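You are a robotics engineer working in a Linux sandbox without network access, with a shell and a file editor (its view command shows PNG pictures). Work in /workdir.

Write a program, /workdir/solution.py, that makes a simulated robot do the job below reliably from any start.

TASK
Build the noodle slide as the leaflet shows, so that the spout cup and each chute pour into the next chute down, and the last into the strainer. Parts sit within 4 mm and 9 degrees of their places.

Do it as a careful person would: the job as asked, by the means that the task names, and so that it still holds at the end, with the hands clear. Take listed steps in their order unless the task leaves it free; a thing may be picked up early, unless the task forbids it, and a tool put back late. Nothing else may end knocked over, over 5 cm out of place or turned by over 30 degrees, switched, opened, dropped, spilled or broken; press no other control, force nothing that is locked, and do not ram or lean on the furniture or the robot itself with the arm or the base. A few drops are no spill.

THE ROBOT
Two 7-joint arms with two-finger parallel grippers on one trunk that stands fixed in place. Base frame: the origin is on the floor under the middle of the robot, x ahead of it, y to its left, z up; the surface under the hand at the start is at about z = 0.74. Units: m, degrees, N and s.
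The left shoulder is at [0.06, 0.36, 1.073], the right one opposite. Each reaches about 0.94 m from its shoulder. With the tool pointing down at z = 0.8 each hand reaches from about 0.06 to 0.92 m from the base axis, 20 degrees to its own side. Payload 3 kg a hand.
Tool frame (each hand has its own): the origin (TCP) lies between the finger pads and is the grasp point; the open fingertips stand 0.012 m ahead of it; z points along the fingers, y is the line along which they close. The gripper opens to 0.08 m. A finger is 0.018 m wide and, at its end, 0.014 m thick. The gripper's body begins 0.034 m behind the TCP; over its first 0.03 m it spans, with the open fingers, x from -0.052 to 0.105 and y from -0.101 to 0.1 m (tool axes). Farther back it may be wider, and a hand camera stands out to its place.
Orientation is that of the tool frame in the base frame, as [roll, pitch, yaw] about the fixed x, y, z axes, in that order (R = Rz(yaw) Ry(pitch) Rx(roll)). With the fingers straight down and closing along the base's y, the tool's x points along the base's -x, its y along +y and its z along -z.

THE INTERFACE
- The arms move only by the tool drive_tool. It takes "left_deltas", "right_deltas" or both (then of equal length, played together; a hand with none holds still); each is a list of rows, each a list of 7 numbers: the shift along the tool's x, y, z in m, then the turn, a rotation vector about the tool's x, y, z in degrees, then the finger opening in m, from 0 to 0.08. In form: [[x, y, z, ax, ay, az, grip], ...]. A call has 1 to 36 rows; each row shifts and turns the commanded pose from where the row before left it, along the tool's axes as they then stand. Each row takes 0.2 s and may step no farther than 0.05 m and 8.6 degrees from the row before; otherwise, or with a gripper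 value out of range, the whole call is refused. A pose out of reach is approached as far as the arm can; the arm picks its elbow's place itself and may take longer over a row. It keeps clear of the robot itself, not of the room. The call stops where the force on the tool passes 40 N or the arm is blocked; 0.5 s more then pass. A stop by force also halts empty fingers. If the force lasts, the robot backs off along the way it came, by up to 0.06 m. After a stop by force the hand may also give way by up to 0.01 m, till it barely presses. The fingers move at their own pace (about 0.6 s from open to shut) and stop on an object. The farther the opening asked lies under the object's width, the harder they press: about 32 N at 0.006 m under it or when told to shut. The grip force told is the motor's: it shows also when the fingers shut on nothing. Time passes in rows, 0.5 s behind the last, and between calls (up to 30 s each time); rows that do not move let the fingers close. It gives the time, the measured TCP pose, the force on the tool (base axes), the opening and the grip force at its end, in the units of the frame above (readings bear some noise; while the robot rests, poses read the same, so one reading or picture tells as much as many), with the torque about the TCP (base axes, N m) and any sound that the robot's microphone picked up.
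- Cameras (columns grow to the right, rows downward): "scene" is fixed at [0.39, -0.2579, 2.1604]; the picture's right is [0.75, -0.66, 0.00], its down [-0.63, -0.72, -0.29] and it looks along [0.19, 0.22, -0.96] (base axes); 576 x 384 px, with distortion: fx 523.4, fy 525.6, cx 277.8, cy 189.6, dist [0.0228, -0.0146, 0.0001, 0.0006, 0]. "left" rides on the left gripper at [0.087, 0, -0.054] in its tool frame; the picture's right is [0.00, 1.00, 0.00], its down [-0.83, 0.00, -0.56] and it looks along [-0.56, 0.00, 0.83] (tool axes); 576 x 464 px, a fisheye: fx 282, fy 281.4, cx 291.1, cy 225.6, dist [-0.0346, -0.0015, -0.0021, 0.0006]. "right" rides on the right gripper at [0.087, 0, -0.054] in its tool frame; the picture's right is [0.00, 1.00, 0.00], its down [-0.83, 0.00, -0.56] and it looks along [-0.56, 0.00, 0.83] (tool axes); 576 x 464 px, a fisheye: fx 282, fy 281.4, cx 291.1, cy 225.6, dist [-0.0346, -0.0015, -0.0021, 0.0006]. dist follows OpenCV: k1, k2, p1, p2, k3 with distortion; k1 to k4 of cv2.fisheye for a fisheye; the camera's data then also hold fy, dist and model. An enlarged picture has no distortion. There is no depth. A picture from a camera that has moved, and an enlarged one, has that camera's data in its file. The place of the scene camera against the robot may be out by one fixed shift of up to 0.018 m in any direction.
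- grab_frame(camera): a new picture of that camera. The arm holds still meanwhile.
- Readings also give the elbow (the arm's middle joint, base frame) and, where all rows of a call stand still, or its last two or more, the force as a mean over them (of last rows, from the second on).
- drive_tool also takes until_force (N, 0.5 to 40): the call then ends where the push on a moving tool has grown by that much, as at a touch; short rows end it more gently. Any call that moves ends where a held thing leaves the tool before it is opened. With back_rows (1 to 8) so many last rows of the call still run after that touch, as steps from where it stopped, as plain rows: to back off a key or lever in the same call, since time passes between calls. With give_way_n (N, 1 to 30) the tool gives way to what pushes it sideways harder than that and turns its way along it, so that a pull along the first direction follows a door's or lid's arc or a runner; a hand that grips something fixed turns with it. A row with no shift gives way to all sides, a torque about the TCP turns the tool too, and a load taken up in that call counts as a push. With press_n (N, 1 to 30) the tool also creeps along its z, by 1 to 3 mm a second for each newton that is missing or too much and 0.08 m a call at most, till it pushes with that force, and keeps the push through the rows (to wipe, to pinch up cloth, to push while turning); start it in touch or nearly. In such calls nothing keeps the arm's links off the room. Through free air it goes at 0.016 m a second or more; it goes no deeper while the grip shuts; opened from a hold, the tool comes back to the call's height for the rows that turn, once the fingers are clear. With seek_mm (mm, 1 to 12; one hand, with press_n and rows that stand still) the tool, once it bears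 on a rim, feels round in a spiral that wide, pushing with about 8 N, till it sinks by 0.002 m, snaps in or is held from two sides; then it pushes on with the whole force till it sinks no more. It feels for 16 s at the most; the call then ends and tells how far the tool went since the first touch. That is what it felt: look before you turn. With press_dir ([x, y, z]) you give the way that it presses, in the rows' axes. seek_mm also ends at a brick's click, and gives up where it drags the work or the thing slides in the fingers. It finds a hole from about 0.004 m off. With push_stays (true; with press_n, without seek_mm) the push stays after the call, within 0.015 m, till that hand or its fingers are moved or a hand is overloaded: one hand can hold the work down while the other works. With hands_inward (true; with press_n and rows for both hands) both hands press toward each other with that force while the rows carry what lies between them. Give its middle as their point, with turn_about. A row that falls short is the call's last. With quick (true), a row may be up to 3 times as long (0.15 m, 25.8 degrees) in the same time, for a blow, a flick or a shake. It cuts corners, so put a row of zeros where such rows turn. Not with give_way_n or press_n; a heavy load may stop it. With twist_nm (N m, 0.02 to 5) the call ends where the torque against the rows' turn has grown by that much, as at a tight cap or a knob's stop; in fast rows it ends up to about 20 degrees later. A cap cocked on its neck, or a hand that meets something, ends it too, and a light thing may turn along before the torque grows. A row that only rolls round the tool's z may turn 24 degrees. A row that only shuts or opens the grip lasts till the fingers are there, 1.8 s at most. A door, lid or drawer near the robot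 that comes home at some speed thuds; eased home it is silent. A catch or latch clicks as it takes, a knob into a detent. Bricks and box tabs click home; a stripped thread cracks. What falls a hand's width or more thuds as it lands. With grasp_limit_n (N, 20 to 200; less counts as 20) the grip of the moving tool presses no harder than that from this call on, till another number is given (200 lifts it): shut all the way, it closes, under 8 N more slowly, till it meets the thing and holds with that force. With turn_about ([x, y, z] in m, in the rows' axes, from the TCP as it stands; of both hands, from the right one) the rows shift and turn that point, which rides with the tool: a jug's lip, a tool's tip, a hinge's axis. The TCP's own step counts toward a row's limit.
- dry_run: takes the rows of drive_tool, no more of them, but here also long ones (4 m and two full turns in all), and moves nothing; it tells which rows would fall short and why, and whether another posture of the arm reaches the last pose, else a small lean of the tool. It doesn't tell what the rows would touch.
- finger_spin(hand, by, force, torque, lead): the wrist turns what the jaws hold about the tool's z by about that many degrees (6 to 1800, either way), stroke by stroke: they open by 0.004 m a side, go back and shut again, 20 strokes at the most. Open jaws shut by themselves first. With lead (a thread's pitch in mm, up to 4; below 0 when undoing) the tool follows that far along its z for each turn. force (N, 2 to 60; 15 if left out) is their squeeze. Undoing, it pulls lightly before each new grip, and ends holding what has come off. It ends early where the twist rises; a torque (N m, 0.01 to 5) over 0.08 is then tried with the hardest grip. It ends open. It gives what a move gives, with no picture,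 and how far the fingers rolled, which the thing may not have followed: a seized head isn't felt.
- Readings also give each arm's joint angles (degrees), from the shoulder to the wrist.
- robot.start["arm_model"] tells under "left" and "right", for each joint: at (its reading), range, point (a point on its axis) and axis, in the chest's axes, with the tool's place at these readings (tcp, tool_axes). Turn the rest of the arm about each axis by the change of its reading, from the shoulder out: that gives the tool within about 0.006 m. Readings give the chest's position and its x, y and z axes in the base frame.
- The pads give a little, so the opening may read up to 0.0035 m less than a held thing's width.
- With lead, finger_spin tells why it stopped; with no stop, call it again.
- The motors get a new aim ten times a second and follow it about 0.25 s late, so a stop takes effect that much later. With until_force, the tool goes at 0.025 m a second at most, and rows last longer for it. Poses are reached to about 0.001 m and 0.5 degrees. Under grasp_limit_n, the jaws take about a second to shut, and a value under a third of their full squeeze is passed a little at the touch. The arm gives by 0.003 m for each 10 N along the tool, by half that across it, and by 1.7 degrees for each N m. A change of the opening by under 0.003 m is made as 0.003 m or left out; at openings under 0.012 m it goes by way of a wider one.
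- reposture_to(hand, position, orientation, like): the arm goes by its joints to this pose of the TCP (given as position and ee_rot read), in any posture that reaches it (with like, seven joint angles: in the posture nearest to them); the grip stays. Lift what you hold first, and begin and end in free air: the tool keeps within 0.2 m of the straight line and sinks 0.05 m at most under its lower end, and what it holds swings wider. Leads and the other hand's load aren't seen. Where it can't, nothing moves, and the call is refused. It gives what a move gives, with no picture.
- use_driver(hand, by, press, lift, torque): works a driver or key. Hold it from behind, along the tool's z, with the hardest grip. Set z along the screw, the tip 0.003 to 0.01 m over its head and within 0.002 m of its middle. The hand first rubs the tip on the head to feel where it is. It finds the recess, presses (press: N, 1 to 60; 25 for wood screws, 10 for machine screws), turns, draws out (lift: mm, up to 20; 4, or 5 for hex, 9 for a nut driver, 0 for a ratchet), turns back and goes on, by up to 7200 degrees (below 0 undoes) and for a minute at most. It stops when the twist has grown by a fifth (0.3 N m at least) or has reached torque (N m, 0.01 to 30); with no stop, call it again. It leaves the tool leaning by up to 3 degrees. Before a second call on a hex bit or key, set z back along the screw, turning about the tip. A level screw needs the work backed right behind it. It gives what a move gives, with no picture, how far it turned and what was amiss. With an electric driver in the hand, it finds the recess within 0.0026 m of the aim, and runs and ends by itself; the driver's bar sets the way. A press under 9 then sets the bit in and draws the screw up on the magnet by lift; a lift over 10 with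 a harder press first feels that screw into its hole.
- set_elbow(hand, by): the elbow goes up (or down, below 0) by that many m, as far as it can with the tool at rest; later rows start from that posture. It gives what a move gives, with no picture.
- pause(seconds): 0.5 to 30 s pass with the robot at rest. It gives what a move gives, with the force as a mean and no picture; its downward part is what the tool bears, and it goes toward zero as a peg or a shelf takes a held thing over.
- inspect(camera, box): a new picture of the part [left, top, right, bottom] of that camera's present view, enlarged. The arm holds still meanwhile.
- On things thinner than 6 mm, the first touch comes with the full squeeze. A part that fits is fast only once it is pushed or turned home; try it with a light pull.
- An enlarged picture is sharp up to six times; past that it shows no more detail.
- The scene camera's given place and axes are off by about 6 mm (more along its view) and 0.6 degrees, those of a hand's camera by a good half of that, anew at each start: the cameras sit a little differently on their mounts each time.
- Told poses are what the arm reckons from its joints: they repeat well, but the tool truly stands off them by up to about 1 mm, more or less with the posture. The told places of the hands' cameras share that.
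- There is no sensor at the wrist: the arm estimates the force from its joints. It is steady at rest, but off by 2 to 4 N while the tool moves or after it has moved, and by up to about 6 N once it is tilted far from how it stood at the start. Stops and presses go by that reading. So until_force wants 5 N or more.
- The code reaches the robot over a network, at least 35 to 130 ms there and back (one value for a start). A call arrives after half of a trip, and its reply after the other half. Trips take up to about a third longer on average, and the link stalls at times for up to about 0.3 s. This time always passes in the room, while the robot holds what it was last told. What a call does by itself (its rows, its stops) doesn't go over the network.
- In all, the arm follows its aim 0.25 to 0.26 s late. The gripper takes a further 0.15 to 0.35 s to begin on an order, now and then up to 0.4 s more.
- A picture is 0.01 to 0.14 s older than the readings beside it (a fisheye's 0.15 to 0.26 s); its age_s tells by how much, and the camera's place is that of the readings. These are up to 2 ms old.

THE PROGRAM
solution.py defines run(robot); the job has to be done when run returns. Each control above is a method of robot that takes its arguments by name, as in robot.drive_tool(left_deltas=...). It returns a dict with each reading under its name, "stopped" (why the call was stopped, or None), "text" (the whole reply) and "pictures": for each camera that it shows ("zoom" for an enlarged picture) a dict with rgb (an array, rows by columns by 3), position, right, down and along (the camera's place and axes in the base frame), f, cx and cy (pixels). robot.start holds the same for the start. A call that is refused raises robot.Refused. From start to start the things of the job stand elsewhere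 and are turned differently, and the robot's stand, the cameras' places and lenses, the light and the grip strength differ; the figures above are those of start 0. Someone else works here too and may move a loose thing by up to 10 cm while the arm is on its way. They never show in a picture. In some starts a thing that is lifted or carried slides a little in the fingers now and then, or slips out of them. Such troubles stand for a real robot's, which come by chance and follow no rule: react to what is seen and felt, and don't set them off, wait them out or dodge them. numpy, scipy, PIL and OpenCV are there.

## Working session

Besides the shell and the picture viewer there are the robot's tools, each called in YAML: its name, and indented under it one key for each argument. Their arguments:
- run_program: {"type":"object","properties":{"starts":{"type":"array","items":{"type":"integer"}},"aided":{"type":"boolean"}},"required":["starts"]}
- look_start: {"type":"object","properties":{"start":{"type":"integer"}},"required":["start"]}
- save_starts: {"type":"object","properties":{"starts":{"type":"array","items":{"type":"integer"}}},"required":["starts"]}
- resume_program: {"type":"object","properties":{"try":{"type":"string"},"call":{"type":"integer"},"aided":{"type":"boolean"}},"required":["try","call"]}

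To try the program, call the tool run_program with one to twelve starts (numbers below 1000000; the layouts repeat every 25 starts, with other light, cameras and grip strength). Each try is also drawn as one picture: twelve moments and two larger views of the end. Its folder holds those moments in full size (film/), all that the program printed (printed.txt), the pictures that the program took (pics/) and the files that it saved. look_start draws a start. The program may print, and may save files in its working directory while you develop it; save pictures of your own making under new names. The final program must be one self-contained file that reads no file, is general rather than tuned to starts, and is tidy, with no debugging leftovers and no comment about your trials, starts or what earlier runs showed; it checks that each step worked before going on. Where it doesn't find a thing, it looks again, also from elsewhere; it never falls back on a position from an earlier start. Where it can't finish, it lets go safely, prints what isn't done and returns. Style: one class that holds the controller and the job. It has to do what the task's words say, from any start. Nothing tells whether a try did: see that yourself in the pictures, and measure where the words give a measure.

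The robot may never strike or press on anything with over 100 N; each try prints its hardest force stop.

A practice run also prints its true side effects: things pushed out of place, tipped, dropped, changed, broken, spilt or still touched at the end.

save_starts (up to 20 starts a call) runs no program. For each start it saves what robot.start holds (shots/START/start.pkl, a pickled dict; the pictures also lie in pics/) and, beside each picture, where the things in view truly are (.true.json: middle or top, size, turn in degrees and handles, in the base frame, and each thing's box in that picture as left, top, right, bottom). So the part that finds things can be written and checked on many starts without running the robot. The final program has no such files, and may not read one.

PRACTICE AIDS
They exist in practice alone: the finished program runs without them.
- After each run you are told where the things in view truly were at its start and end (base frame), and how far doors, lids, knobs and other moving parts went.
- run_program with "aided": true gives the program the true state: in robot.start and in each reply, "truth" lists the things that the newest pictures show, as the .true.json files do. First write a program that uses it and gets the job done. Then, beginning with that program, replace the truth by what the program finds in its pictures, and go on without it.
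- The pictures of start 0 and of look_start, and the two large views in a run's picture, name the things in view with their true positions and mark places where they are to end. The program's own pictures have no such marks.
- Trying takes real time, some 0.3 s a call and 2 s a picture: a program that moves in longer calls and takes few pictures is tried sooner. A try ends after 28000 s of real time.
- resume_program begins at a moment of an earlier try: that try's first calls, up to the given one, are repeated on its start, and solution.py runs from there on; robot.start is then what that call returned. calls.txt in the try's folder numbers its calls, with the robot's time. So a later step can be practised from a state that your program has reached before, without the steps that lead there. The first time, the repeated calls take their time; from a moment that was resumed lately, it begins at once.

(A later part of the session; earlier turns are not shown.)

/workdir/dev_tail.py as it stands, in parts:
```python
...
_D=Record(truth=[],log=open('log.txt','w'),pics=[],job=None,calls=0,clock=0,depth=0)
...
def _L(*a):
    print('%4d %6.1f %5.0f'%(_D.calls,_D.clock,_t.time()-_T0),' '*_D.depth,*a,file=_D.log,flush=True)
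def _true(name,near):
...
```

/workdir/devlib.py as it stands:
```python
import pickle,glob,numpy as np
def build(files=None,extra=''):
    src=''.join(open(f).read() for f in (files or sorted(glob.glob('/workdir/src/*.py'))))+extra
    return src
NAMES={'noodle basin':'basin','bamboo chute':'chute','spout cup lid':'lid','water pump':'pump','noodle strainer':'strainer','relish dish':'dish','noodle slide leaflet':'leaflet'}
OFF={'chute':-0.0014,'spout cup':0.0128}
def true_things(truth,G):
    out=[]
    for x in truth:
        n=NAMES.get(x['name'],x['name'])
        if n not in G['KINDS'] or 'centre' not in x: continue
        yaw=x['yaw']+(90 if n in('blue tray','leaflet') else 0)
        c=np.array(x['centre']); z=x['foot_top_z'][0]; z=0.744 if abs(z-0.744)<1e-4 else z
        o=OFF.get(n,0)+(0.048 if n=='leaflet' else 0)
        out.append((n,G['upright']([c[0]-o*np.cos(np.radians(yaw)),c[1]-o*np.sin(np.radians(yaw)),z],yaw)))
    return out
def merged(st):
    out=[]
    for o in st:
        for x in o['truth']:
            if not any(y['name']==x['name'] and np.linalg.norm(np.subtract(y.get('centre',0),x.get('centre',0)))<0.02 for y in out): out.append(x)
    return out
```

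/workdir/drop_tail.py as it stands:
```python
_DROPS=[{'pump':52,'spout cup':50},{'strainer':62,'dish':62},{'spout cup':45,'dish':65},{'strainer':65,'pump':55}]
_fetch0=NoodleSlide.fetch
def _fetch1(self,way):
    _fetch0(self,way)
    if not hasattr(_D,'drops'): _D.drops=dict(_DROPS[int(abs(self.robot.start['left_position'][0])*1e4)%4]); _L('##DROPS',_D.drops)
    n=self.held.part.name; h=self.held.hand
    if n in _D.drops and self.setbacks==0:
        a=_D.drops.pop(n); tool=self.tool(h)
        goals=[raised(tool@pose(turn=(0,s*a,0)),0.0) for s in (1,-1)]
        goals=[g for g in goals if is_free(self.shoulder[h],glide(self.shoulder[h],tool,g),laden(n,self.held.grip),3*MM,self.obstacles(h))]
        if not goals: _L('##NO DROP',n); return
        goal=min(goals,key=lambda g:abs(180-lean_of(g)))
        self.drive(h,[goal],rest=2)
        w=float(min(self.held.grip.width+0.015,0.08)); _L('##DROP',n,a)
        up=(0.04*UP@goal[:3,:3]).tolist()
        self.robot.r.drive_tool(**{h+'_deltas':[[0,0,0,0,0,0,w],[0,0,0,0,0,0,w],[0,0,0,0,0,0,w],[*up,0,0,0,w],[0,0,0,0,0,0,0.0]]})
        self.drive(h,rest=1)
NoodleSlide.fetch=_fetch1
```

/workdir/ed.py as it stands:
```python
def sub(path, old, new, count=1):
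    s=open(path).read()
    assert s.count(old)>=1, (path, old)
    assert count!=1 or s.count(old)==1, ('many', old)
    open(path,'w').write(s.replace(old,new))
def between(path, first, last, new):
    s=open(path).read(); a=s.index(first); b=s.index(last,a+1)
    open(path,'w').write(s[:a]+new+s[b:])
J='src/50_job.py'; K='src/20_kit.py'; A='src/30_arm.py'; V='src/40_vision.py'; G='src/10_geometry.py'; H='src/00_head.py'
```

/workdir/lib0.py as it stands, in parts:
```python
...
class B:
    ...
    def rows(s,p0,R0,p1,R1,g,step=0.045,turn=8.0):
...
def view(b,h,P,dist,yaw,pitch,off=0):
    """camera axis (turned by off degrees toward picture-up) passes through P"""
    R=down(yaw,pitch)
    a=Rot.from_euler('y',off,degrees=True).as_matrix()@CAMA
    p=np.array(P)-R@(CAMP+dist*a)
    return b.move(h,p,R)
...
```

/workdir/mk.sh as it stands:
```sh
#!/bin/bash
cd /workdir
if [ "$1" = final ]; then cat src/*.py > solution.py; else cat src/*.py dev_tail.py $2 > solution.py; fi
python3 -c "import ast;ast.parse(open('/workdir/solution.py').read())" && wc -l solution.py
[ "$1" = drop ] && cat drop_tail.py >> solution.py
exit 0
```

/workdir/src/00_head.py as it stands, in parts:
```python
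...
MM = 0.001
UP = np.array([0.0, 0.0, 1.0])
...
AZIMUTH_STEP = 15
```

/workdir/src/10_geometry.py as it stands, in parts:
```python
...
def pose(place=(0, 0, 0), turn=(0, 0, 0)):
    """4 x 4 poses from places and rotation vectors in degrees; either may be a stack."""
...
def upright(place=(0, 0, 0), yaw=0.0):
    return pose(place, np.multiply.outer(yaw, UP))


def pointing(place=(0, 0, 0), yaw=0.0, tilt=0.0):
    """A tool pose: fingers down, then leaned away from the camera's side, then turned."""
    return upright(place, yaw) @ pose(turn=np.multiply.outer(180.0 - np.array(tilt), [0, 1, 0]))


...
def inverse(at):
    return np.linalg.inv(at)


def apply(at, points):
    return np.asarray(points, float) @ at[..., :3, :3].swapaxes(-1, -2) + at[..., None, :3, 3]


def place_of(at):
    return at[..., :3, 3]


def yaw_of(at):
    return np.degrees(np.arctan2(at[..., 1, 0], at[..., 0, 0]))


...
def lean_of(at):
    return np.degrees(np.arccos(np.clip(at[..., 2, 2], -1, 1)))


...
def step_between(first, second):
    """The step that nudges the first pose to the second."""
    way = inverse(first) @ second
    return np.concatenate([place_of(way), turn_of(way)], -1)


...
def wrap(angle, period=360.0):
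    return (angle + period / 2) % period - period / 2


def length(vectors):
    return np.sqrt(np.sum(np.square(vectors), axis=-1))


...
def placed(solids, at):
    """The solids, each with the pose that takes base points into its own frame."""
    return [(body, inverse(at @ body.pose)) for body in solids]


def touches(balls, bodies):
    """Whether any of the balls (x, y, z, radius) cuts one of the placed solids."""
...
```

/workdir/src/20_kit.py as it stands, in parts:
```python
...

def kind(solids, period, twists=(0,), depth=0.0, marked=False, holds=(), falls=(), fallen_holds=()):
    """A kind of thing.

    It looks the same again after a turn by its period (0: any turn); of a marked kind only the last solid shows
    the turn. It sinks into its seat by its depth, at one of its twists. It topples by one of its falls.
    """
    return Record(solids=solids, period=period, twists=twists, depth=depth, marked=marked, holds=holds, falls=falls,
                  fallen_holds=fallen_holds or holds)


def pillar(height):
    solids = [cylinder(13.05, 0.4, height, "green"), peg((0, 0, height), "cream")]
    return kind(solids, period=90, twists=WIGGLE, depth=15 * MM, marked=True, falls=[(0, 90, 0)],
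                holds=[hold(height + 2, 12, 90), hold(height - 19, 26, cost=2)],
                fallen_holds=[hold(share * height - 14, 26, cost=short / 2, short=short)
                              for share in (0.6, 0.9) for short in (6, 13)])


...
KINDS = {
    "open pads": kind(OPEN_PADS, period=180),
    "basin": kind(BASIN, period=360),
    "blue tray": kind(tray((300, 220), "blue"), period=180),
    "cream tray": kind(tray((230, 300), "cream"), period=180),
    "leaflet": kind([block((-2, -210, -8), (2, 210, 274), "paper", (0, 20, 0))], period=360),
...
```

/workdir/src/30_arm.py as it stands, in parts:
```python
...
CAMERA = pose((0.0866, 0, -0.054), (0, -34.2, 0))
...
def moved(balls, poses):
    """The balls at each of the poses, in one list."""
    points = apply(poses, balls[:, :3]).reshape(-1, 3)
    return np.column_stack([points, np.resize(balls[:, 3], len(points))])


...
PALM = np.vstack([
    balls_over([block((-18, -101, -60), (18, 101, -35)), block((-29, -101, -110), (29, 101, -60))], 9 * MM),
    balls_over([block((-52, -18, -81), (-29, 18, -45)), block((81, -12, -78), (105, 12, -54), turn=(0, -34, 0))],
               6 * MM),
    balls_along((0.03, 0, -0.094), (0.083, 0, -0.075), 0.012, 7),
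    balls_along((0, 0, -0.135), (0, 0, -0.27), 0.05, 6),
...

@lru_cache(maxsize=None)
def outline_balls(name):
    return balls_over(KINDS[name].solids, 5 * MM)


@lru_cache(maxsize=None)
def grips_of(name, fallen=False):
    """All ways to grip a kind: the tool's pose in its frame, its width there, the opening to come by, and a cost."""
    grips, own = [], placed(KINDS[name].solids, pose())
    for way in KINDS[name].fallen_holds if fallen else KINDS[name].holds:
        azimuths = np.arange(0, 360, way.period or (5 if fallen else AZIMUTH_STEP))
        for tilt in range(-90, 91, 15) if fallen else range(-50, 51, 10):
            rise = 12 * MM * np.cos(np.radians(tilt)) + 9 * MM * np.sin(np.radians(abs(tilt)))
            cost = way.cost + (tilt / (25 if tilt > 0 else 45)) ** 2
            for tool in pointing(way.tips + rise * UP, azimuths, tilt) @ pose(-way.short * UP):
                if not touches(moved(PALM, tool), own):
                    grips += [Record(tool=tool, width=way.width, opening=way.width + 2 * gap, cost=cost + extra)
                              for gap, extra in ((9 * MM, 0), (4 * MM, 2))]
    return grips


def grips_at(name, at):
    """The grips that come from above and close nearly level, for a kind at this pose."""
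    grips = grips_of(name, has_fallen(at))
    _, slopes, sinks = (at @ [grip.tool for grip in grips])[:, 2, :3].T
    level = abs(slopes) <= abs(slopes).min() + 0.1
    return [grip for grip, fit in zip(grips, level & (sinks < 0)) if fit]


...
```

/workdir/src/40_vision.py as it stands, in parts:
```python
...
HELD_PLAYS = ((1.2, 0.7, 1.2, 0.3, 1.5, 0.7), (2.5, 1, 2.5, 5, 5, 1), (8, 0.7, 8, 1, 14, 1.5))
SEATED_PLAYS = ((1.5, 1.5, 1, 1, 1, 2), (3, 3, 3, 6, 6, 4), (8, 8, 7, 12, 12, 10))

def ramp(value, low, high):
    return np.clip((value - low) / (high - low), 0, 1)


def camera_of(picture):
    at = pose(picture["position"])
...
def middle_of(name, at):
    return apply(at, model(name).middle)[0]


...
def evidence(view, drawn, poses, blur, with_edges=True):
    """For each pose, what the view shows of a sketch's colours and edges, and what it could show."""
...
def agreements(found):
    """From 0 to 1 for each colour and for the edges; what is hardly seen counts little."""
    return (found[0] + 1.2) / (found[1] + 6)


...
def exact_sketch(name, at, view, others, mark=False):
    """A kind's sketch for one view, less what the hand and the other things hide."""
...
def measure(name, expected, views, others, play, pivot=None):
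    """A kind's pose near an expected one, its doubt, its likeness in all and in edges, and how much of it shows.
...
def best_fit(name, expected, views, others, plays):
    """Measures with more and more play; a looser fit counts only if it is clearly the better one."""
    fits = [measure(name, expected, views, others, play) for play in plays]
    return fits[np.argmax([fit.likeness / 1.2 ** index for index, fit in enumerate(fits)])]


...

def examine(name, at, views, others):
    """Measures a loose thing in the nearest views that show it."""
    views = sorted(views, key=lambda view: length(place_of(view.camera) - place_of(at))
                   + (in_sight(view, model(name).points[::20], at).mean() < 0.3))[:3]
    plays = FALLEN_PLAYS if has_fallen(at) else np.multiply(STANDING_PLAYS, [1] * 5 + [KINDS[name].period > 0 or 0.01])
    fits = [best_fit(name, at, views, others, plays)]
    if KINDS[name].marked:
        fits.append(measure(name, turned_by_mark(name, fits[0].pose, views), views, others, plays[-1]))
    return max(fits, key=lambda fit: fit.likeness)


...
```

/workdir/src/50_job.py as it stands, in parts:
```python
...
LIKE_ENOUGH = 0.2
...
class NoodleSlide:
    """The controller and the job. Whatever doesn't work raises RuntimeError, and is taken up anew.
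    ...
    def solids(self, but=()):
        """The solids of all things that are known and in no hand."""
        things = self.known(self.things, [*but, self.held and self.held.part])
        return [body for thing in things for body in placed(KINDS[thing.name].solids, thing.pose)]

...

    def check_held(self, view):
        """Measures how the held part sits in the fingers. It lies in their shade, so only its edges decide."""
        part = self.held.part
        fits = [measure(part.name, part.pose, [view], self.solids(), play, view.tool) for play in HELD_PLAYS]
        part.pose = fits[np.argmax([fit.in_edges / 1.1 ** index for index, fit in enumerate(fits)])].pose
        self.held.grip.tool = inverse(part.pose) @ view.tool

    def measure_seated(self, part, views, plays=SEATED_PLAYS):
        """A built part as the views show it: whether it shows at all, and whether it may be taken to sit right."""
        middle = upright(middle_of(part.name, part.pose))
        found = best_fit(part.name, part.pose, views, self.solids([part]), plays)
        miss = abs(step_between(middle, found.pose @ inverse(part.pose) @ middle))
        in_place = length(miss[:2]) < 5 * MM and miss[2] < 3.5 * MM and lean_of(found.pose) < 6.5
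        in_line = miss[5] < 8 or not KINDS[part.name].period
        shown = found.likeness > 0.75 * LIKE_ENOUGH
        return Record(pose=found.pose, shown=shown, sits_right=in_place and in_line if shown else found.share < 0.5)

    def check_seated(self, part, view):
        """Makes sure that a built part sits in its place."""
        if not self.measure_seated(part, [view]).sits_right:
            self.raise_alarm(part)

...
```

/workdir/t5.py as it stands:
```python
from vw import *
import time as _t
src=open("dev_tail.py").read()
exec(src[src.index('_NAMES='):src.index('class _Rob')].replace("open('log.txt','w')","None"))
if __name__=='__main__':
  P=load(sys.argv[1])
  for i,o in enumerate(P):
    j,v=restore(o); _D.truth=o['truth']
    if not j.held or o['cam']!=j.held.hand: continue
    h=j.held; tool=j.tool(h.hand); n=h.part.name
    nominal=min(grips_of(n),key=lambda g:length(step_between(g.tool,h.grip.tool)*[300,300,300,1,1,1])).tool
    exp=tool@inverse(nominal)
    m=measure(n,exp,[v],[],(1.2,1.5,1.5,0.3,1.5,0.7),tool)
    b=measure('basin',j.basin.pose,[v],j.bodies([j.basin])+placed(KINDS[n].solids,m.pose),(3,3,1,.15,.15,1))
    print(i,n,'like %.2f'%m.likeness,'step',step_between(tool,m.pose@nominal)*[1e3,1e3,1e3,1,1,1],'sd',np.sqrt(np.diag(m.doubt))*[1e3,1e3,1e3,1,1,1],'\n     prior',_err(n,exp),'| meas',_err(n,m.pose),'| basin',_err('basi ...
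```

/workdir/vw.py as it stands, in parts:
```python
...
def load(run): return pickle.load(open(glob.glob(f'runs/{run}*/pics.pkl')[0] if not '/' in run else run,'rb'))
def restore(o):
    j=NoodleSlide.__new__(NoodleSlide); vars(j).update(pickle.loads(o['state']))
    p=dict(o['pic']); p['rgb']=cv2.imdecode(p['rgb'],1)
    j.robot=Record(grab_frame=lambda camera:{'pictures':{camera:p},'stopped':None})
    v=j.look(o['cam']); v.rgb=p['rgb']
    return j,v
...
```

```bash
cd /workdir && cat > t46.py <<'EOF'
from t5 import *
import vw
from t5 import _D,_true,_err
C=pickle.load(open('C.pkl','rb')); kind=sys.argv[1]; R=[]
T=np.arange(-18,18.1,.5)
for f,k,o in [c for c in C if c[1]==kind][::1 if kind=='held' else 2]:
    j,v=restore(o); _D.truth=o['truth']; p=[p for p in j.parts if p.name=='spout cup'][0]; n=p.name
    t=_true(n,p.pose)
    if not t: continue
    t=t[1]; true=p.pose@upright(yaw=wrap(yaw_of(t)-yaw_of(p.pose))); others=j.solids([p])
    for d in (0,-6,9):
        at=true@upright(yaw=d); play,piv=(HELD_PLAYS[0],v.tool) if kind=='held' else (SEATED_PLAYS[0],None)
        a=measure(n,at,[v],others,play,piv) if kind=='held' else best_fit(n,at,[v],others,SEATED_PLAYS)
        dr=exact_sketch(n,a.pose,v,others,mark=True)
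        R.append(dict(f=f,d=d,e0=wrap(yaw_of(a.pose)-yaw_of(t)),share=dr.share,n=len(dr.points),scale=dr.scale,ev=[evidence(v,dr,a.pose@upright(yaw=T),b) for b in (1,2,4)]))
pickle.dump(R,open('R_%s.pkl'%kind,'wb'))
EOF
(OMP_NUM_THREADS=1 python3 t46.py held & OMP_NUM_THREADS=1 python3 t46.py seated; wait); cat > t47.py <<'EOF'
from t5 import *
np.set_printoptions(precision=0,suppress=True,linewidth=240)
T=np.arange(-18,18.1,.5)
for k in('held','seated'):
  R=pickle.load(open('R_%s.pkl'%k,'rb'))
  for b in range(3):
    for nm,sc in(('like',likeness),('edge',lambda e:agreements(e)[:,-1])):
      out=[]
      for gain in (1.1,1.25,1.5):
        E=[]
        for r in R:
            s=sc(r['ev'][b]); i=np.argmax(s); E.append(r['e0']+(T[i] if s[i]>gain*s[len(T)//2] else 0))
        E=np.abs(E).reshape(-1,3); out.append('g%.2f rms %s n>4 %s max0 %.0f'%(gain,np.sqrt((E**2).mean(0)).round(1).tolist(),(E>4).sum(0).tolist(),E[:,0].max()))
      print(k,len(R)//3,b,nm,' | '.join(out))
EOF
python3 t47.py
```

```text
held 32 0 like g1.10 rms [1.5, 6.2, 6.3] n>4 [0, 18, 16] max0 4 | g1.25 rms [1.4, 6.2, 6.5] n>4 [0, 19, 16] max0 4 | g1.50 rms [1.3, 6.3, 6.5] n>4 [0, 21, 16] max0 4
held 32 0 edge g1.10 rms [1.9, 4.7, 7.3] n>4 [1, 18, 17] max0 7 | g1.25 rms [1.7, 4.8, 7.5] n>4 [1, 19, 17] max0 7 | g1.50 rms [1.0, 5.0, 7.5] n>4 [0, 21, 17] max0 4
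held 32 1 like g1.10 rms [1.5, 6.2, 7.4] n>4 [1, 18, 16] max0 4 | g1.25 rms [1.5, 6.2, 7.4] n>4 [1, 20, 16] max0 4 | g1.50 rms [1.2, 6.3, 7.4] n>4 [1, 21, 16] max0 4
held 32 1 edge g1.10 rms [1.7, 6.4, 7.4] n>4 [1, 20, 17] max0 7 | g1.25 rms [1.1, 6.5, 7.4] n>4 [0, 22, 17] max0 4 | g1.50 rms [0.8, 6.6, 7.6] n>4 [0, 23, 18] max0 4
held 32 2 like g1.10 rms [1.3, 6.1, 7.5] n>4 [1, 20, 17] max0 4 | g1.25 rms [1.3, 6.3, 7.5] n>4 [1, 23, 17] max0 4 | g1.50 rms [0.9, 6.4, 7.5] n>4 [1, 25, 17] max0 4
held 32 2 edge g1.10 rms [0.5, 5.0, 8.7] n>4 [0, 21, 18] max0 1 | g1.25 rms [0.5, 5.4, 8.8] n>4 [0, 26, 19] max0 1 | g1.50 rms [0.5, 5.5, 8.8] n>4 [0, 27, 25] max0 1
seated 65 0 like g1.10 rms [5.0, 5.2, 8.1] n>4 [8, 29, 30] max0 17 | g1.25 rms [4.9, 5.2, 8.1] n>4 [8, 29, 31] max0 17 | g1.50 rms [4.1, 5.0, 8.1] n>4 [6, 29, 32] max0 17
seated 65 0 edge g1.10 rms [4.6, 4.6, 6.9] n>4 [7, 25, 28] max0 17 | g1.25 rms [4.2, 4.7, 7.0] n>4 [6, 27, 30] max0 17 | g1.50 rms [3.8, 5.0, 7.1] n>4 [5, 30, 33] max0 17
seated 65 1 like g1.10 rms [5.4, 6.1, 8.1] n>4 [8, 28, 30] max0 19 | g1.25 rms [5.4, 6.2, 8.1] n>4 [9, 29, 32] max0 19 | g1.50 rms [3.5, 6.3, 8.1] n>4 [4, 32, 32] max0 17
seated 65 1 edge g1.10 rms [4.6, 5.5, 7.3] n>4 [6, 28, 27] max0 18 | g1.25 rms [4.1, 5.7, 7.5] n>4 [5, 30, 34] max0 18 | g1.50 rms [3.2, 5.8, 7.6] n>4 [4, 31, 35] max0 18
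seated 65 2 like g1.10 rms [6.1, 7.7, 9.2] n>4 [18, 38, 41] max0 19 | g1.25 rms [4.7, 7.6, 9.1] n>4 [12, 39, 40] max0 19 | g1.50 rms [2.9, 6.7, 8.5] n>4 [6, 42, 44] max0 19
seated 65 2 edge g1.10 rms [4.3, 6.5, 7.6] n>4 [6, 33, 34] max0 18 | g1.25 rms [2.9, 6.6, 7.9] n>4 [4, 36, 37] max0 18 | g1.50 rms [2.6, 5.5, 7.7] n>4 [3, 37, 46] max0 18
```

```bash
cd /workdir && cat > t48.py <<'EOF'
from t5 import *
T=np.arange(-18,18.1,.5)
for k in('held','seated'):
  R=pickle.load(open('R_%s.pkl'%k,'rb')); rows=[]
  for r3 in zip(R[::3],R[1::3],R[2::3]):
    s=[agreements(r['ev'][0])[:,-1] for r in r3]; r=r3[0]
    rows.append((r['share'],'%.2f/%d/%.1f p%.2f e%s'%(r['share'],r['n'],r['scale']/1000,s[0].max(),','.join('%.0f'%(x['e0']+T[np.argmax(y)]) for x,y in zip(r3,s)))))
  print(k,' | '.join(x for _,x in sorted(rows)))
EOF
python3 t48.py
```

```text
held 0.00/0/1.9 p0.20 e-18,-24,-9 | 0.00/0/1.9 p0.20 e-18,-24,-9 | 0.00/0/1.9 p0.20 e-18,-24,-9 | 0.00/0/1.9 p0.20 e-18,-24,-9 | 0.00/0/1.9 p0.20 e-18,-24,-9 | 0.00/0/2.0 p0.20 e-18,-24,-9 | 0.00/0/2.0 p0.20 e-18,-24,-9 | 0.00/0/2.0 p0.20 e-18,-24,-9 | 0.00/0/2.0 p0.20 e-18,-24,-9 | 0.00/0/2.0 p0.20 e-18,-24,-9 | 0.00/0/2.0 p0.20 e-18,-24,-9 | 0.00/0/2.1 p0.20 e-18,-24,8 | 0.00/0/2.1 p0.20 e-18,-3,-9 | 0.02/2/2.1 p0.24 e-2,-2,-9 | 0.02/2/2.1 p0.29 e1,-24,21 | 0.13/17/2.1 p0.29 e1,-24,4 | 0.18/24/2.2 p0.52 e4,-24,4 | 0.23/24/2.1 p0.50 e-3,-3,-3 | 0.27/28/2.1 p0.56 e1,1,1 | 0.46/66/2.2 p0.55 e7,8,8 | 0.64/87/2.1 p0.71 e1,1,0 | 0.72/100/2.2 p0.54 e-3,-4,-3 | 0.73/105/2.1 p0.58 e1,1,1 | 0.77/134/2.4 p0.45 e-3,-1,-3 | 1.00/133/2.1 p0.63 e-1,-1,-1 | 1.00/167/2.4 p0.49 e4,3,4 | 1.00/213/2.4 p0.60 e1,1,1 | 1.00/213/2.5 p0.48 e-3,-5,-3 | 1.00/225/2.6 p0.51 e-1,-1,-1 | 1.00/239/2.7 p0.60 e-1,-3,-0 | 1.00/264/3.0 p0.51 e1,0,1 | 1.00/297/3.3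 p0.52 e-1,-2,-1
seated 0.00/0/0.5 p0.20 e-18,-24,-9 | 0.00/0/0.6 p0.20 e-18,-24,-9 | 0.00/0/0.7 p0.20 e-18,-24,-9 | 0.00/0/0.7 p0.20 e-18,-24,-9 | 0.00/0/0.7 p0.20 e-18,-24,-9 | 0.00/0/0.8 p0.20 e-18,-24,-9 | 0.00/0/0.8 p0.20 e-18,-24,-9 | 0.00/0/0.8 p0.20 e-18,-24,-9 | 0.00/0/0.8 p0.20 e-18,-24,-9 | 0.00/0/0.8 p0.20 e-18,-24,-9 | 0.00/0/1.1 p0.20 e-18,-24,-9 | 0.00/0/1.1 p0.20 e-18,-24,-9 | 0.00/0/1.3 p0.20 e-18,-4,-9 | 0.00/0/1.4 p0.20 e-18,-24,-9 | 0.00/0/1.4 p0.20 e-18,-24,-9 | 0.00/0/1.4 p0.20 e-18,-24,-9 | 0.00/0/1.4 p0.20 e-18,-24,14 | 0.11/4/1.4 p0.41 e-14,-14,13 | 0.18/27/1.3 p0.54 e2,1,2 | 0.24/38/0.7 p0.38 e-8,0,12 | 0.42/23/1.4 p0.53 e17,0,17 | 0.54/31/1.4 p0.43 e14,14,15 | 0.57/26/1.5 p0.51 e-3,-3,-3 | 0.59/66/1.4 p0.65 e0,-3,4 | 0.61/67/1.4 p0.71 e1,1,2 | 0.62/69/1.4 p0.60 e1,1,1 | 0.80/76/1.4 p0.52 e1,0,2 | 0.82/110/1.0 p0.63 e4,8,5 | 0.83/130/0.7 p0.54 e-1,-1,-2 | 0.85/133/0.6 p0.53 e0,-0,-3 | 0.85/133/0.7 p0.57 e-2,-2,-2 | 0.86/72/1.5 p0.60 e1,-0,0 | 0.90/100/1.4 p0.61 e1,1,0 | 0.91/96/1.5 p0.55 e1,1,0 | 0.92/87/1.4 p0.48 e-1,-2,-1 | 1.00/100/1.5 p0.55 e0,0,0 | 1.00/105/1.6 p0.51 e-0,0,0 | 1.00/111/1.7 p0.52 e2,2,3 | 1.00/113/1.6 p0.66 e1,1,1 | 1.00/114/1.6 p0.58 e1,1,1 | 1.00/118/1.6 p0.55 e1,1,1 | 1.00/120/1.5 p0.59 e1,1,1 | 1.00/132/1.0 p0.62 e4,7,8 | 1.00/141/1.0 p0.57 e3,6,7 | 1.00/144/1.8 p0.66 e-1,-0,-0 | 1.00/146/1.5 p0.59 e-2,-2,-1 | 1.00/147/1.7 p0.50 e3,3,3 | 1.00/148/1.7 p0.53 e-1,-1,-2 | 1.00/151/1.6 p0.49 e-3,-2,-2 | 1.00/152/1.7 p0.60 e-2,-2,-1 | 1.00/152/1.8 p0.68 e-0,-0,0 | 1.00/153/1.6 p0.59 e-2,-2,-1 | 1.00/155/1.5 p0.57 e1,1,2 | 1.00/155/1.8 p0.66 e0,-0,0 | 1.00/158/1.0 p0.54 e0,-4,5 | 1.00/158/1.0 p0.55 e-0,-2,-1 | 1.00/158/1.0 p0.58 e1,-1,1 | 1.00/159/1.0 p0.62 e-2,-3,-2 | 1.00/160/1.4 p0.56 e1,1,2 | 1.00/160/1.4 p0.61 e1,1,1 | 1.00/160/1.5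 p0.62 e1,1,1 | 1.00/17/1.5 p0.45 e17,9,17 | 1.00/213/2.4 p0.66 e0,0,0 | 1.00/62/1.6 p0.37 e15,1,14 | 1.00/67/1.6 p0.25 e-5,-3,-3
```

```bash
cd /workdir && sed -n 178,184p runs/044_start302/calls.txt | cut -c1-150; cat > solution.py <<'EOF'
import numpy as np
def run(robot):
    def show(tag,o):
        t=robot.grab_frame(camera='right')['truth']+robot.grab_frame(camera='scene')['truth']
        print(tag,o['right_ee_rot'],o['right_moment'],o['stopped'] and 'stop',sorted({(x['name'],x['yaw'],x.get('tilt')) for x in t if x['name'] in('spout cup','tallest pillar','noodle basin')}))
    from scipy.spatial.transform import Rotation as R
    o=robot.start; show('0',o)
    for a in (-4,-4,-4,-4,-4,20,4,4,4,4,4,4):
        ax=R.from_euler('xyz',o['right_ee_rot'],degrees=True).inv().apply([0,0,1.0])
        n=int(abs(a)/2)
        o=robot.drive_tool(right_deltas=[[0,0,0,*(ax*a/n).tolist(),0.0]]*n+[[0]*7]*2); show(a,o)
EOF
```

```text
178 338.8 s grab_frame
179 340.2 s drive_tool
180 342.0 s drive_tool
181 344.8 s drive_tool
182 344.8 s grab_frame
183 351.9 s drive_tool
184 352.0 s grab_frame
```

resume_program:
  try: "044_start302"
  call: 180
  aided: true

```text
start 302: the program ran to its end; ended at 363 s after 38 calls; force stops 0; side effects: slide hopper is still touched; picture: runs/045_start302/film.png
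truly, at the start (base frame, m): noodle basin middle [0.767, 0.012, 0.756], turned -87.0 degrees; shortest pillar middle [0.73, 0.473, 0.769], turned 3.0 degrees; short pillar middle [0.674, 0.471, 0.793], turned 3.0 degrees; tall pillar middle [0.618, 0.468, 0.818], turned 3.0 degrees; tallest pillar middle [0.562, 0.466, 0.836], turned 3.0 degrees; bamboo chute middle [0.654, 0.249, 0.77], turned 3.0 degrees; bamboo chute middle [0.651, 0.324, 0.77], turned 3.0 degrees; bamboo chute middle [0.647, 0.4, 0.77], turned 3.0 degrees; spout cup middle [0.819, -0.221, 0.775], turned -52.0 degrees; spout cup lid middle [0.726, -0.326, 0.756], turned 91.0 degrees; water pump middle [0.816, -0.342, 0.771], turned -56.0 degrees; noodle strainer middle [0.65, -0.212, 0.764], turned -27.0 degrees; relish dish middle [0.567, -0.231, 0.757], turned 93.0 degrees; relish dish middle [0.616, -0.322, 0.757], turned -177.0 degrees; cream tray middle [0.651, 0.355, 0.747], turned 3.0 degrees; blue tray middle [0.695, -0.27, 0.747], turned -90.0 degrees
truly, at the end (base frame, m): noodle basin middle [0.629, 0.015, 0.756], turned -91.0 degrees; shortest pillar middle [0.554, -0.022, 0.777], turned -91.0 degrees; short pillar middle [0.636, -0.076, 0.801], turned -91.0 degrees; tall pillar middle [0.695, 0.009, 0.826], turned -92.0 degrees; tallest pillar middle [0.699, 0.119, 0.845], turned 6.0 degrees; bamboo chute middle [0.554, -0.023, 0.813], turned 90.0 degrees; bamboo chute middle [0.638, -0.075, 0.862], turned 179.0 degrees; bamboo chute middle [0.696, 0.01, 0.911], turned -91.0 degrees; spout cup middle [0.703, 0.108, 0.953], turned -76.0 degrees; spout cup lid middle [0.726, -0.326, 0.756], turned 91.0 degrees; water pump middle [0.636, 0.125, 0.779], turned -93.0 degrees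; noodle strainer middle [0.566, 0.074, 0.766], turned -70.0 degrees; relish dish middle [0.642, 0.052, 0.777], turned 0.0 degrees; relish dish middle [0.626, -0.011, 0.777], turned 171.0 degrees; cream tray middle [0.651, 0.355, 0.747], turned 3.0 degrees; noodle slide leaflet middle [1.055, -0.074, 0.873], turned -83.0 degrees
0 [-179.6, 10.9, -147.3] [-0.1, 0.19, 0.0] None [('noodle basin', -88.0, 0), ('spout cup', -95.0, 0), ('tallest pillar', -1.0, 1)]
-4 [-179.7, 10.9, -151.0] [-0.22, 0.2, 0.03] None [('noodle basin', -88.0, 0), ('spout cup', -98.0, 0), ('tallest pillar', -3.0, 1)]
-4 [-179.8, 10.8, -154.4] [-0.27, 0.31, 0.26] None [('noodle basin', -88.0, 0), ('spout cup', -102.0, 0), ('tallest pillar', -5.0, 0)]
-4 [-179.7, 10.9, -157.8] [-0.18, 0.17, 0.77] None [('noodle basin', -88.0, 0), ('spout cup', -105.0, 0), ('tallest pillar', -7.0, 0)]
-4 [-179.6, 11.0, -161.2] [-0.38, 0.19, 0.96] None [('noodle basin', -89.0, 0), ('spout cup', -108.0, 0), ('tallest pillar', -9.0, 0)]
-4 [-179.4, 11.3, -165.1] [-0.31, 0.16, 1.05] None [('noodle basin', -91.0, 0), ('spout cup', -111.0, 0), ('tallest pillar', -12.0, 0)]
20 [-179.7, 11.3, -147.3] [-0.07, 0.14, 0.07] None [('noodle basin', -91.0, 0), ('spout cup', -93.0, 0), ('tallest pillar', -3.0, 0)]
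4 [-179.6, 11.2, -143.2] [-0.17, 0.28, 0.05] None [('noodle basin', -91.0, 0), ('spout cup', -89.0, 0), ('tallest pillar', -1.0, 0)]
4 [-179.5, 11.4, -139.6] [-0.14, 0.24, -0.1] None [('noodle basin', -91.0, 0), ('spout cup', -86.0, 0), ('tallest pillar', 0.0, 0)]
4 [-179.6, 11.3, -135.5] [-0.13, 0.14, -0.17] None [('noodle basin', -91.0, 0), ('spout cup', -82.0, 0), ('tallest pillar', 4.0, 0)]
4 [-179.7, 11.1, -132.0] [-0.04, -0.05, -0.37] None [('noodle basin', -91.0, 0), ('spout cup', -78.0, 0), ('tallest pillar', 5.0, 0)]
4 [-179.8, 11.4, -128.7] [-0.2, 0.2, -0.6] None [('noodle basin', -91.0, 0), ('spout cup', -75.0, 0), ('tallest pillar', 7.0, 0)]
4 [-179.6, 11.5, -124.0] [-0.14, 0.03, -0.57] None [('noodle basin', -91.0, 0), ('spout cup', -76.0, 1), ('tallest pillar', 6.0, 1)]
```

```bash
cd /workdir && ./mk.sh && cat > t49.py <<'EOF'
from t5 import *
T=np.arange(-18,18.1,.5)
for k in('held','seated'):
  R=[r for r in pickle.load(open('R_%s.pkl'%k,'rb'))]
  for inner in (3,4):
    out=[]
    for gain in (1.1,1.2,1.35):
        E=[]
        for r3 in zip(R[::3],R[1::3],R[2::3]):
          if r3[0]['n']<=75 or r3[0]['scale']<1200: continue
          for r in r3:
            s=agreements(r['ev'][0])[:,-1]; i=np.argmax(s); E.append(r['e0']+(T[i] if s[i]>gain*s[abs(T)<=inner].max() else 0))
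        E=np.abs(E).reshape(-1,3); out.append('g%.2f max %s n>6 %s'%(gain,E.max(0).round(0).tolist(),(E>6.5).sum(0).tolist()))
    print(k,len(E),inner,' | '.join(out))
EOF
python3 t49.py
```

```text
1819 solution.py
held 12 3 g1.10 max [1.0, 7.0, 9.0] n>6 [0, 1, 1] | g1.20 max [1.0, 7.0, 9.0] n>6 [0, 1, 1] | g1.35 max [1.0, 7.0, 9.0] n>6 [0, 1, 1]
held 12 4 g1.10 max [1.0, 7.0, 9.0] n>6 [0, 1, 1] | g1.20 max [1.0, 7.0, 9.0] n>6 [0, 1, 1] | g1.35 max [1.0, 7.0, 9.0] n>6 [0, 1, 2]
seated 25 3 g1.10 max [2.0, 3.0, 6.0] n>6 [0, 0, 0] | g1.20 max [2.0, 3.0, 6.0] n>6 [0, 0, 0] | g1.35 max [2.0, 5.0, 6.0] n>6 [0, 0, 0]
seated 25 4 g1.10 max [2.0, 3.0, 6.0] n>6 [0, 0, 0] | g1.20 max [2.0, 7.0, 6.0] n>6 [0, 1, 0] | g1.35 max [2.0, 7.0, 7.0] n>6 [0, 1, 2]
```

```bash
cd /workdir && cat > e9.py <<'EOF'
from ed import *
sub(V,'''def examine(name, at, views, others):''','''def trued_by_spout(name, at, views, others):
    """The pose turned a little about its axis, if the kind has a spout and near views plainly show it to one side."""
    sketches = [exact_sketch(name, at, view, others, mark=True) for view in views if spout_of(name).any()]
    sketches = [drawn for drawn in sketches if len(drawn.points) > 75 and drawn.scale > 1.2 / MM]
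    if not sketches:
        return at
    turns = np.arange(-18, 19)
    turned = at @ upright(yaw=turns)
    scores = agreements(sum(evidence(drawn.view, drawn, turned, 1) for drawn in sketches))[:, -1]
    return turned[np.argmax(scores)] if scores.max() > 1.2 * scores[abs(turns) <= 3].max() else at


def examine(name, at, views, others):''')
s=open(V).read().replace("for view in views if spout_of(name).any()]","for view in views if KINDS[name].spouted]"); open(V,'w').write(s)
between(K,'def kind(solids','def pillar','''def kind(solids, period, twists=(0,), depth=0.0, marked=False, holds=(), falls=(), fallen_holds=()):
    """A kind of thing.

    It looks the same again after a turn by its period (0: any turn). Of a marked kind only the last solid shows the
    turn: a peg, or a spout along its x. It sinks into its seat by its depth, at one of its twists, and topples by
    one of its falls.
    """
    return Record(solids=solids, period=period, twists=twists, depth=depth, marked=marked, holds=holds, falls=falls,
                  fallen_holds=fallen_holds or holds, spouted=marked and period == 360)


''')
between(A,'@lru_cache(maxsize=None)\ndef grips_of','def grips_at','''@lru_cache(maxsize=None)
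def grips_of(name, fallen=False):
    """All ways to grip a kind: the tool's pose in its frame, its width there, the opening to come by, and a cost.

    A round part can turn in the fingers, so a spout had best point to the camera's side.
    """
    grips, own = [], placed(KINDS[name].solids, pose())
    for way in KINDS[name].fallen_holds if fallen else KINDS[name].holds:
        azimuths = np.arange(0, 360, way.period or (5 if fallen else AZIMUTH_STEP))
        for tilt in range(-90, 91, 15) if fallen else range(-50, 51, 10):
            rise = 12 * MM * np.cos(np.radians(tilt)) + 9 * MM * np.sin(np.radians(abs(tilt)))
            for tool in pointing(way.tips + rise * UP, azimuths, tilt) @ pose(-way.short * UP):
                cost = way.cost + (tilt / (25 if tilt > 0 else 45)) ** 2
                cost += 3 * ramp(tool[0, 0], 0.45, 0.15) * (KINDS[name].spouted and not fallen)
                if not touches(moved(PALM, tool), own):
                    grips += [Record(tool=tool, width=way.width, opening=way.width + 2 * gap, cost=cost + extra)
                              for gap, extra in ((9 * MM, 0), (4 * MM, 2))]
    return grips


''')
# ramp belongs with the other small helpers
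r='''def ramp(value, low, high):
    return np.clip((value - low) / (high - low), 0, 1)


'''
sub(V,r,''); sub(G,'def length(vectors):',r+'def length(vectors):')
between(J,'    def check_held(self, view):','    def check_seated','''    def check_held(self, view):
        """Measures how the held part sits in the fingers. It lies in their shade, so only its edges decide."""
        part, others = self.held.part, self.solids()
        fits = [measure(part.name, part.pose, [view], others, play, view.tool) for play in HELD_PLAYS]
        found = fits[np.argmax([fit.in_edges / 1.1 ** index for index, fit in enumerate(fits)])]
        part.pose = trued_by_spout(part.name, found.pose, [view], others)
        self.held.grip.tool = inverse(part.pose) @ view.tool

    def measure_seated(self, part, views, plays=SEATED_PLAYS):
        """A built part as the views show it: whether it shows at all, and whether it may be taken to sit right."""
        middle, others = upright(middle_of(part.name, part.pose)), self.solids([part])
        found = best_fit(part.name, part.pose, views, others, plays)
        at = trued_by_spout(part.name, found.pose, views, others)
        miss = abs(step_between(middle, at @ inverse(part.pose) @ middle))
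        in_place = length(miss[:2]) < 5 * MM and miss[2] < 3.5 * MM and lean_of(at) < 6.5
        in_line = miss[5] < 7.5 or not KINDS[part.name].period
        shown = found.likeness > 0.75 * LIKE_ENOUGH
        return Record(pose=at, shown=shown, sits_right=in_place and in_line if shown else found.share < 0.5)

''')
EOF
python3 e9.py && cat > inj_tail.py <<'EOF'
_held0=NoodleSlide.check_held
def _held1(self,view):
    mode=int(abs(self.robot.start['left_position'][0])*1e4)%4
    first=self.held.part.name=='spout cup' and not hasattr(_D,'inj') and abs(self.held.part.pose[2,3]-0.972)<0.01
    def turn():
        _D.inj=1; p=self.held.part; p.pose=p.pose@upright(yaw=(10,-11)[mode%2]); self.held.grip.tool=inverse(p.pose)@view.tool; _L('##TURN',mode)
    if first and mode<2: turn()
    _held0(self,view)
    if first and mode>=2: turn()
NoodleSlide.check_held=_held1
EOF
./mk.sh dev inj_tail.py && awk 'length>120' src/*.py; python3 - <<'EOF'
from t5 import *
g=grips_of('spout cup'); print(len(g),[(round(float(place_of(x.tool@CAMERA)[0]),2),round(float(x.cost),1)) for x in g if x.opening>.07 and abs(lean_of(x.tool)-180)<1][:13])
EOF
```

```text
1848 solution.py
1056 [(-0.09, 3.0), (-0.08, 3.0), (-0.07, 3.0), (-0.06, 3.0), (-0.04, 3.0), (-0.02, 3.0), (-0.0, 3.0), (0.02, 1.9), (0.04, 0.0), (0.06, 0.0), (0.07, 0.0), (0.08, 0.0), (0.09, 0.0)]
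```

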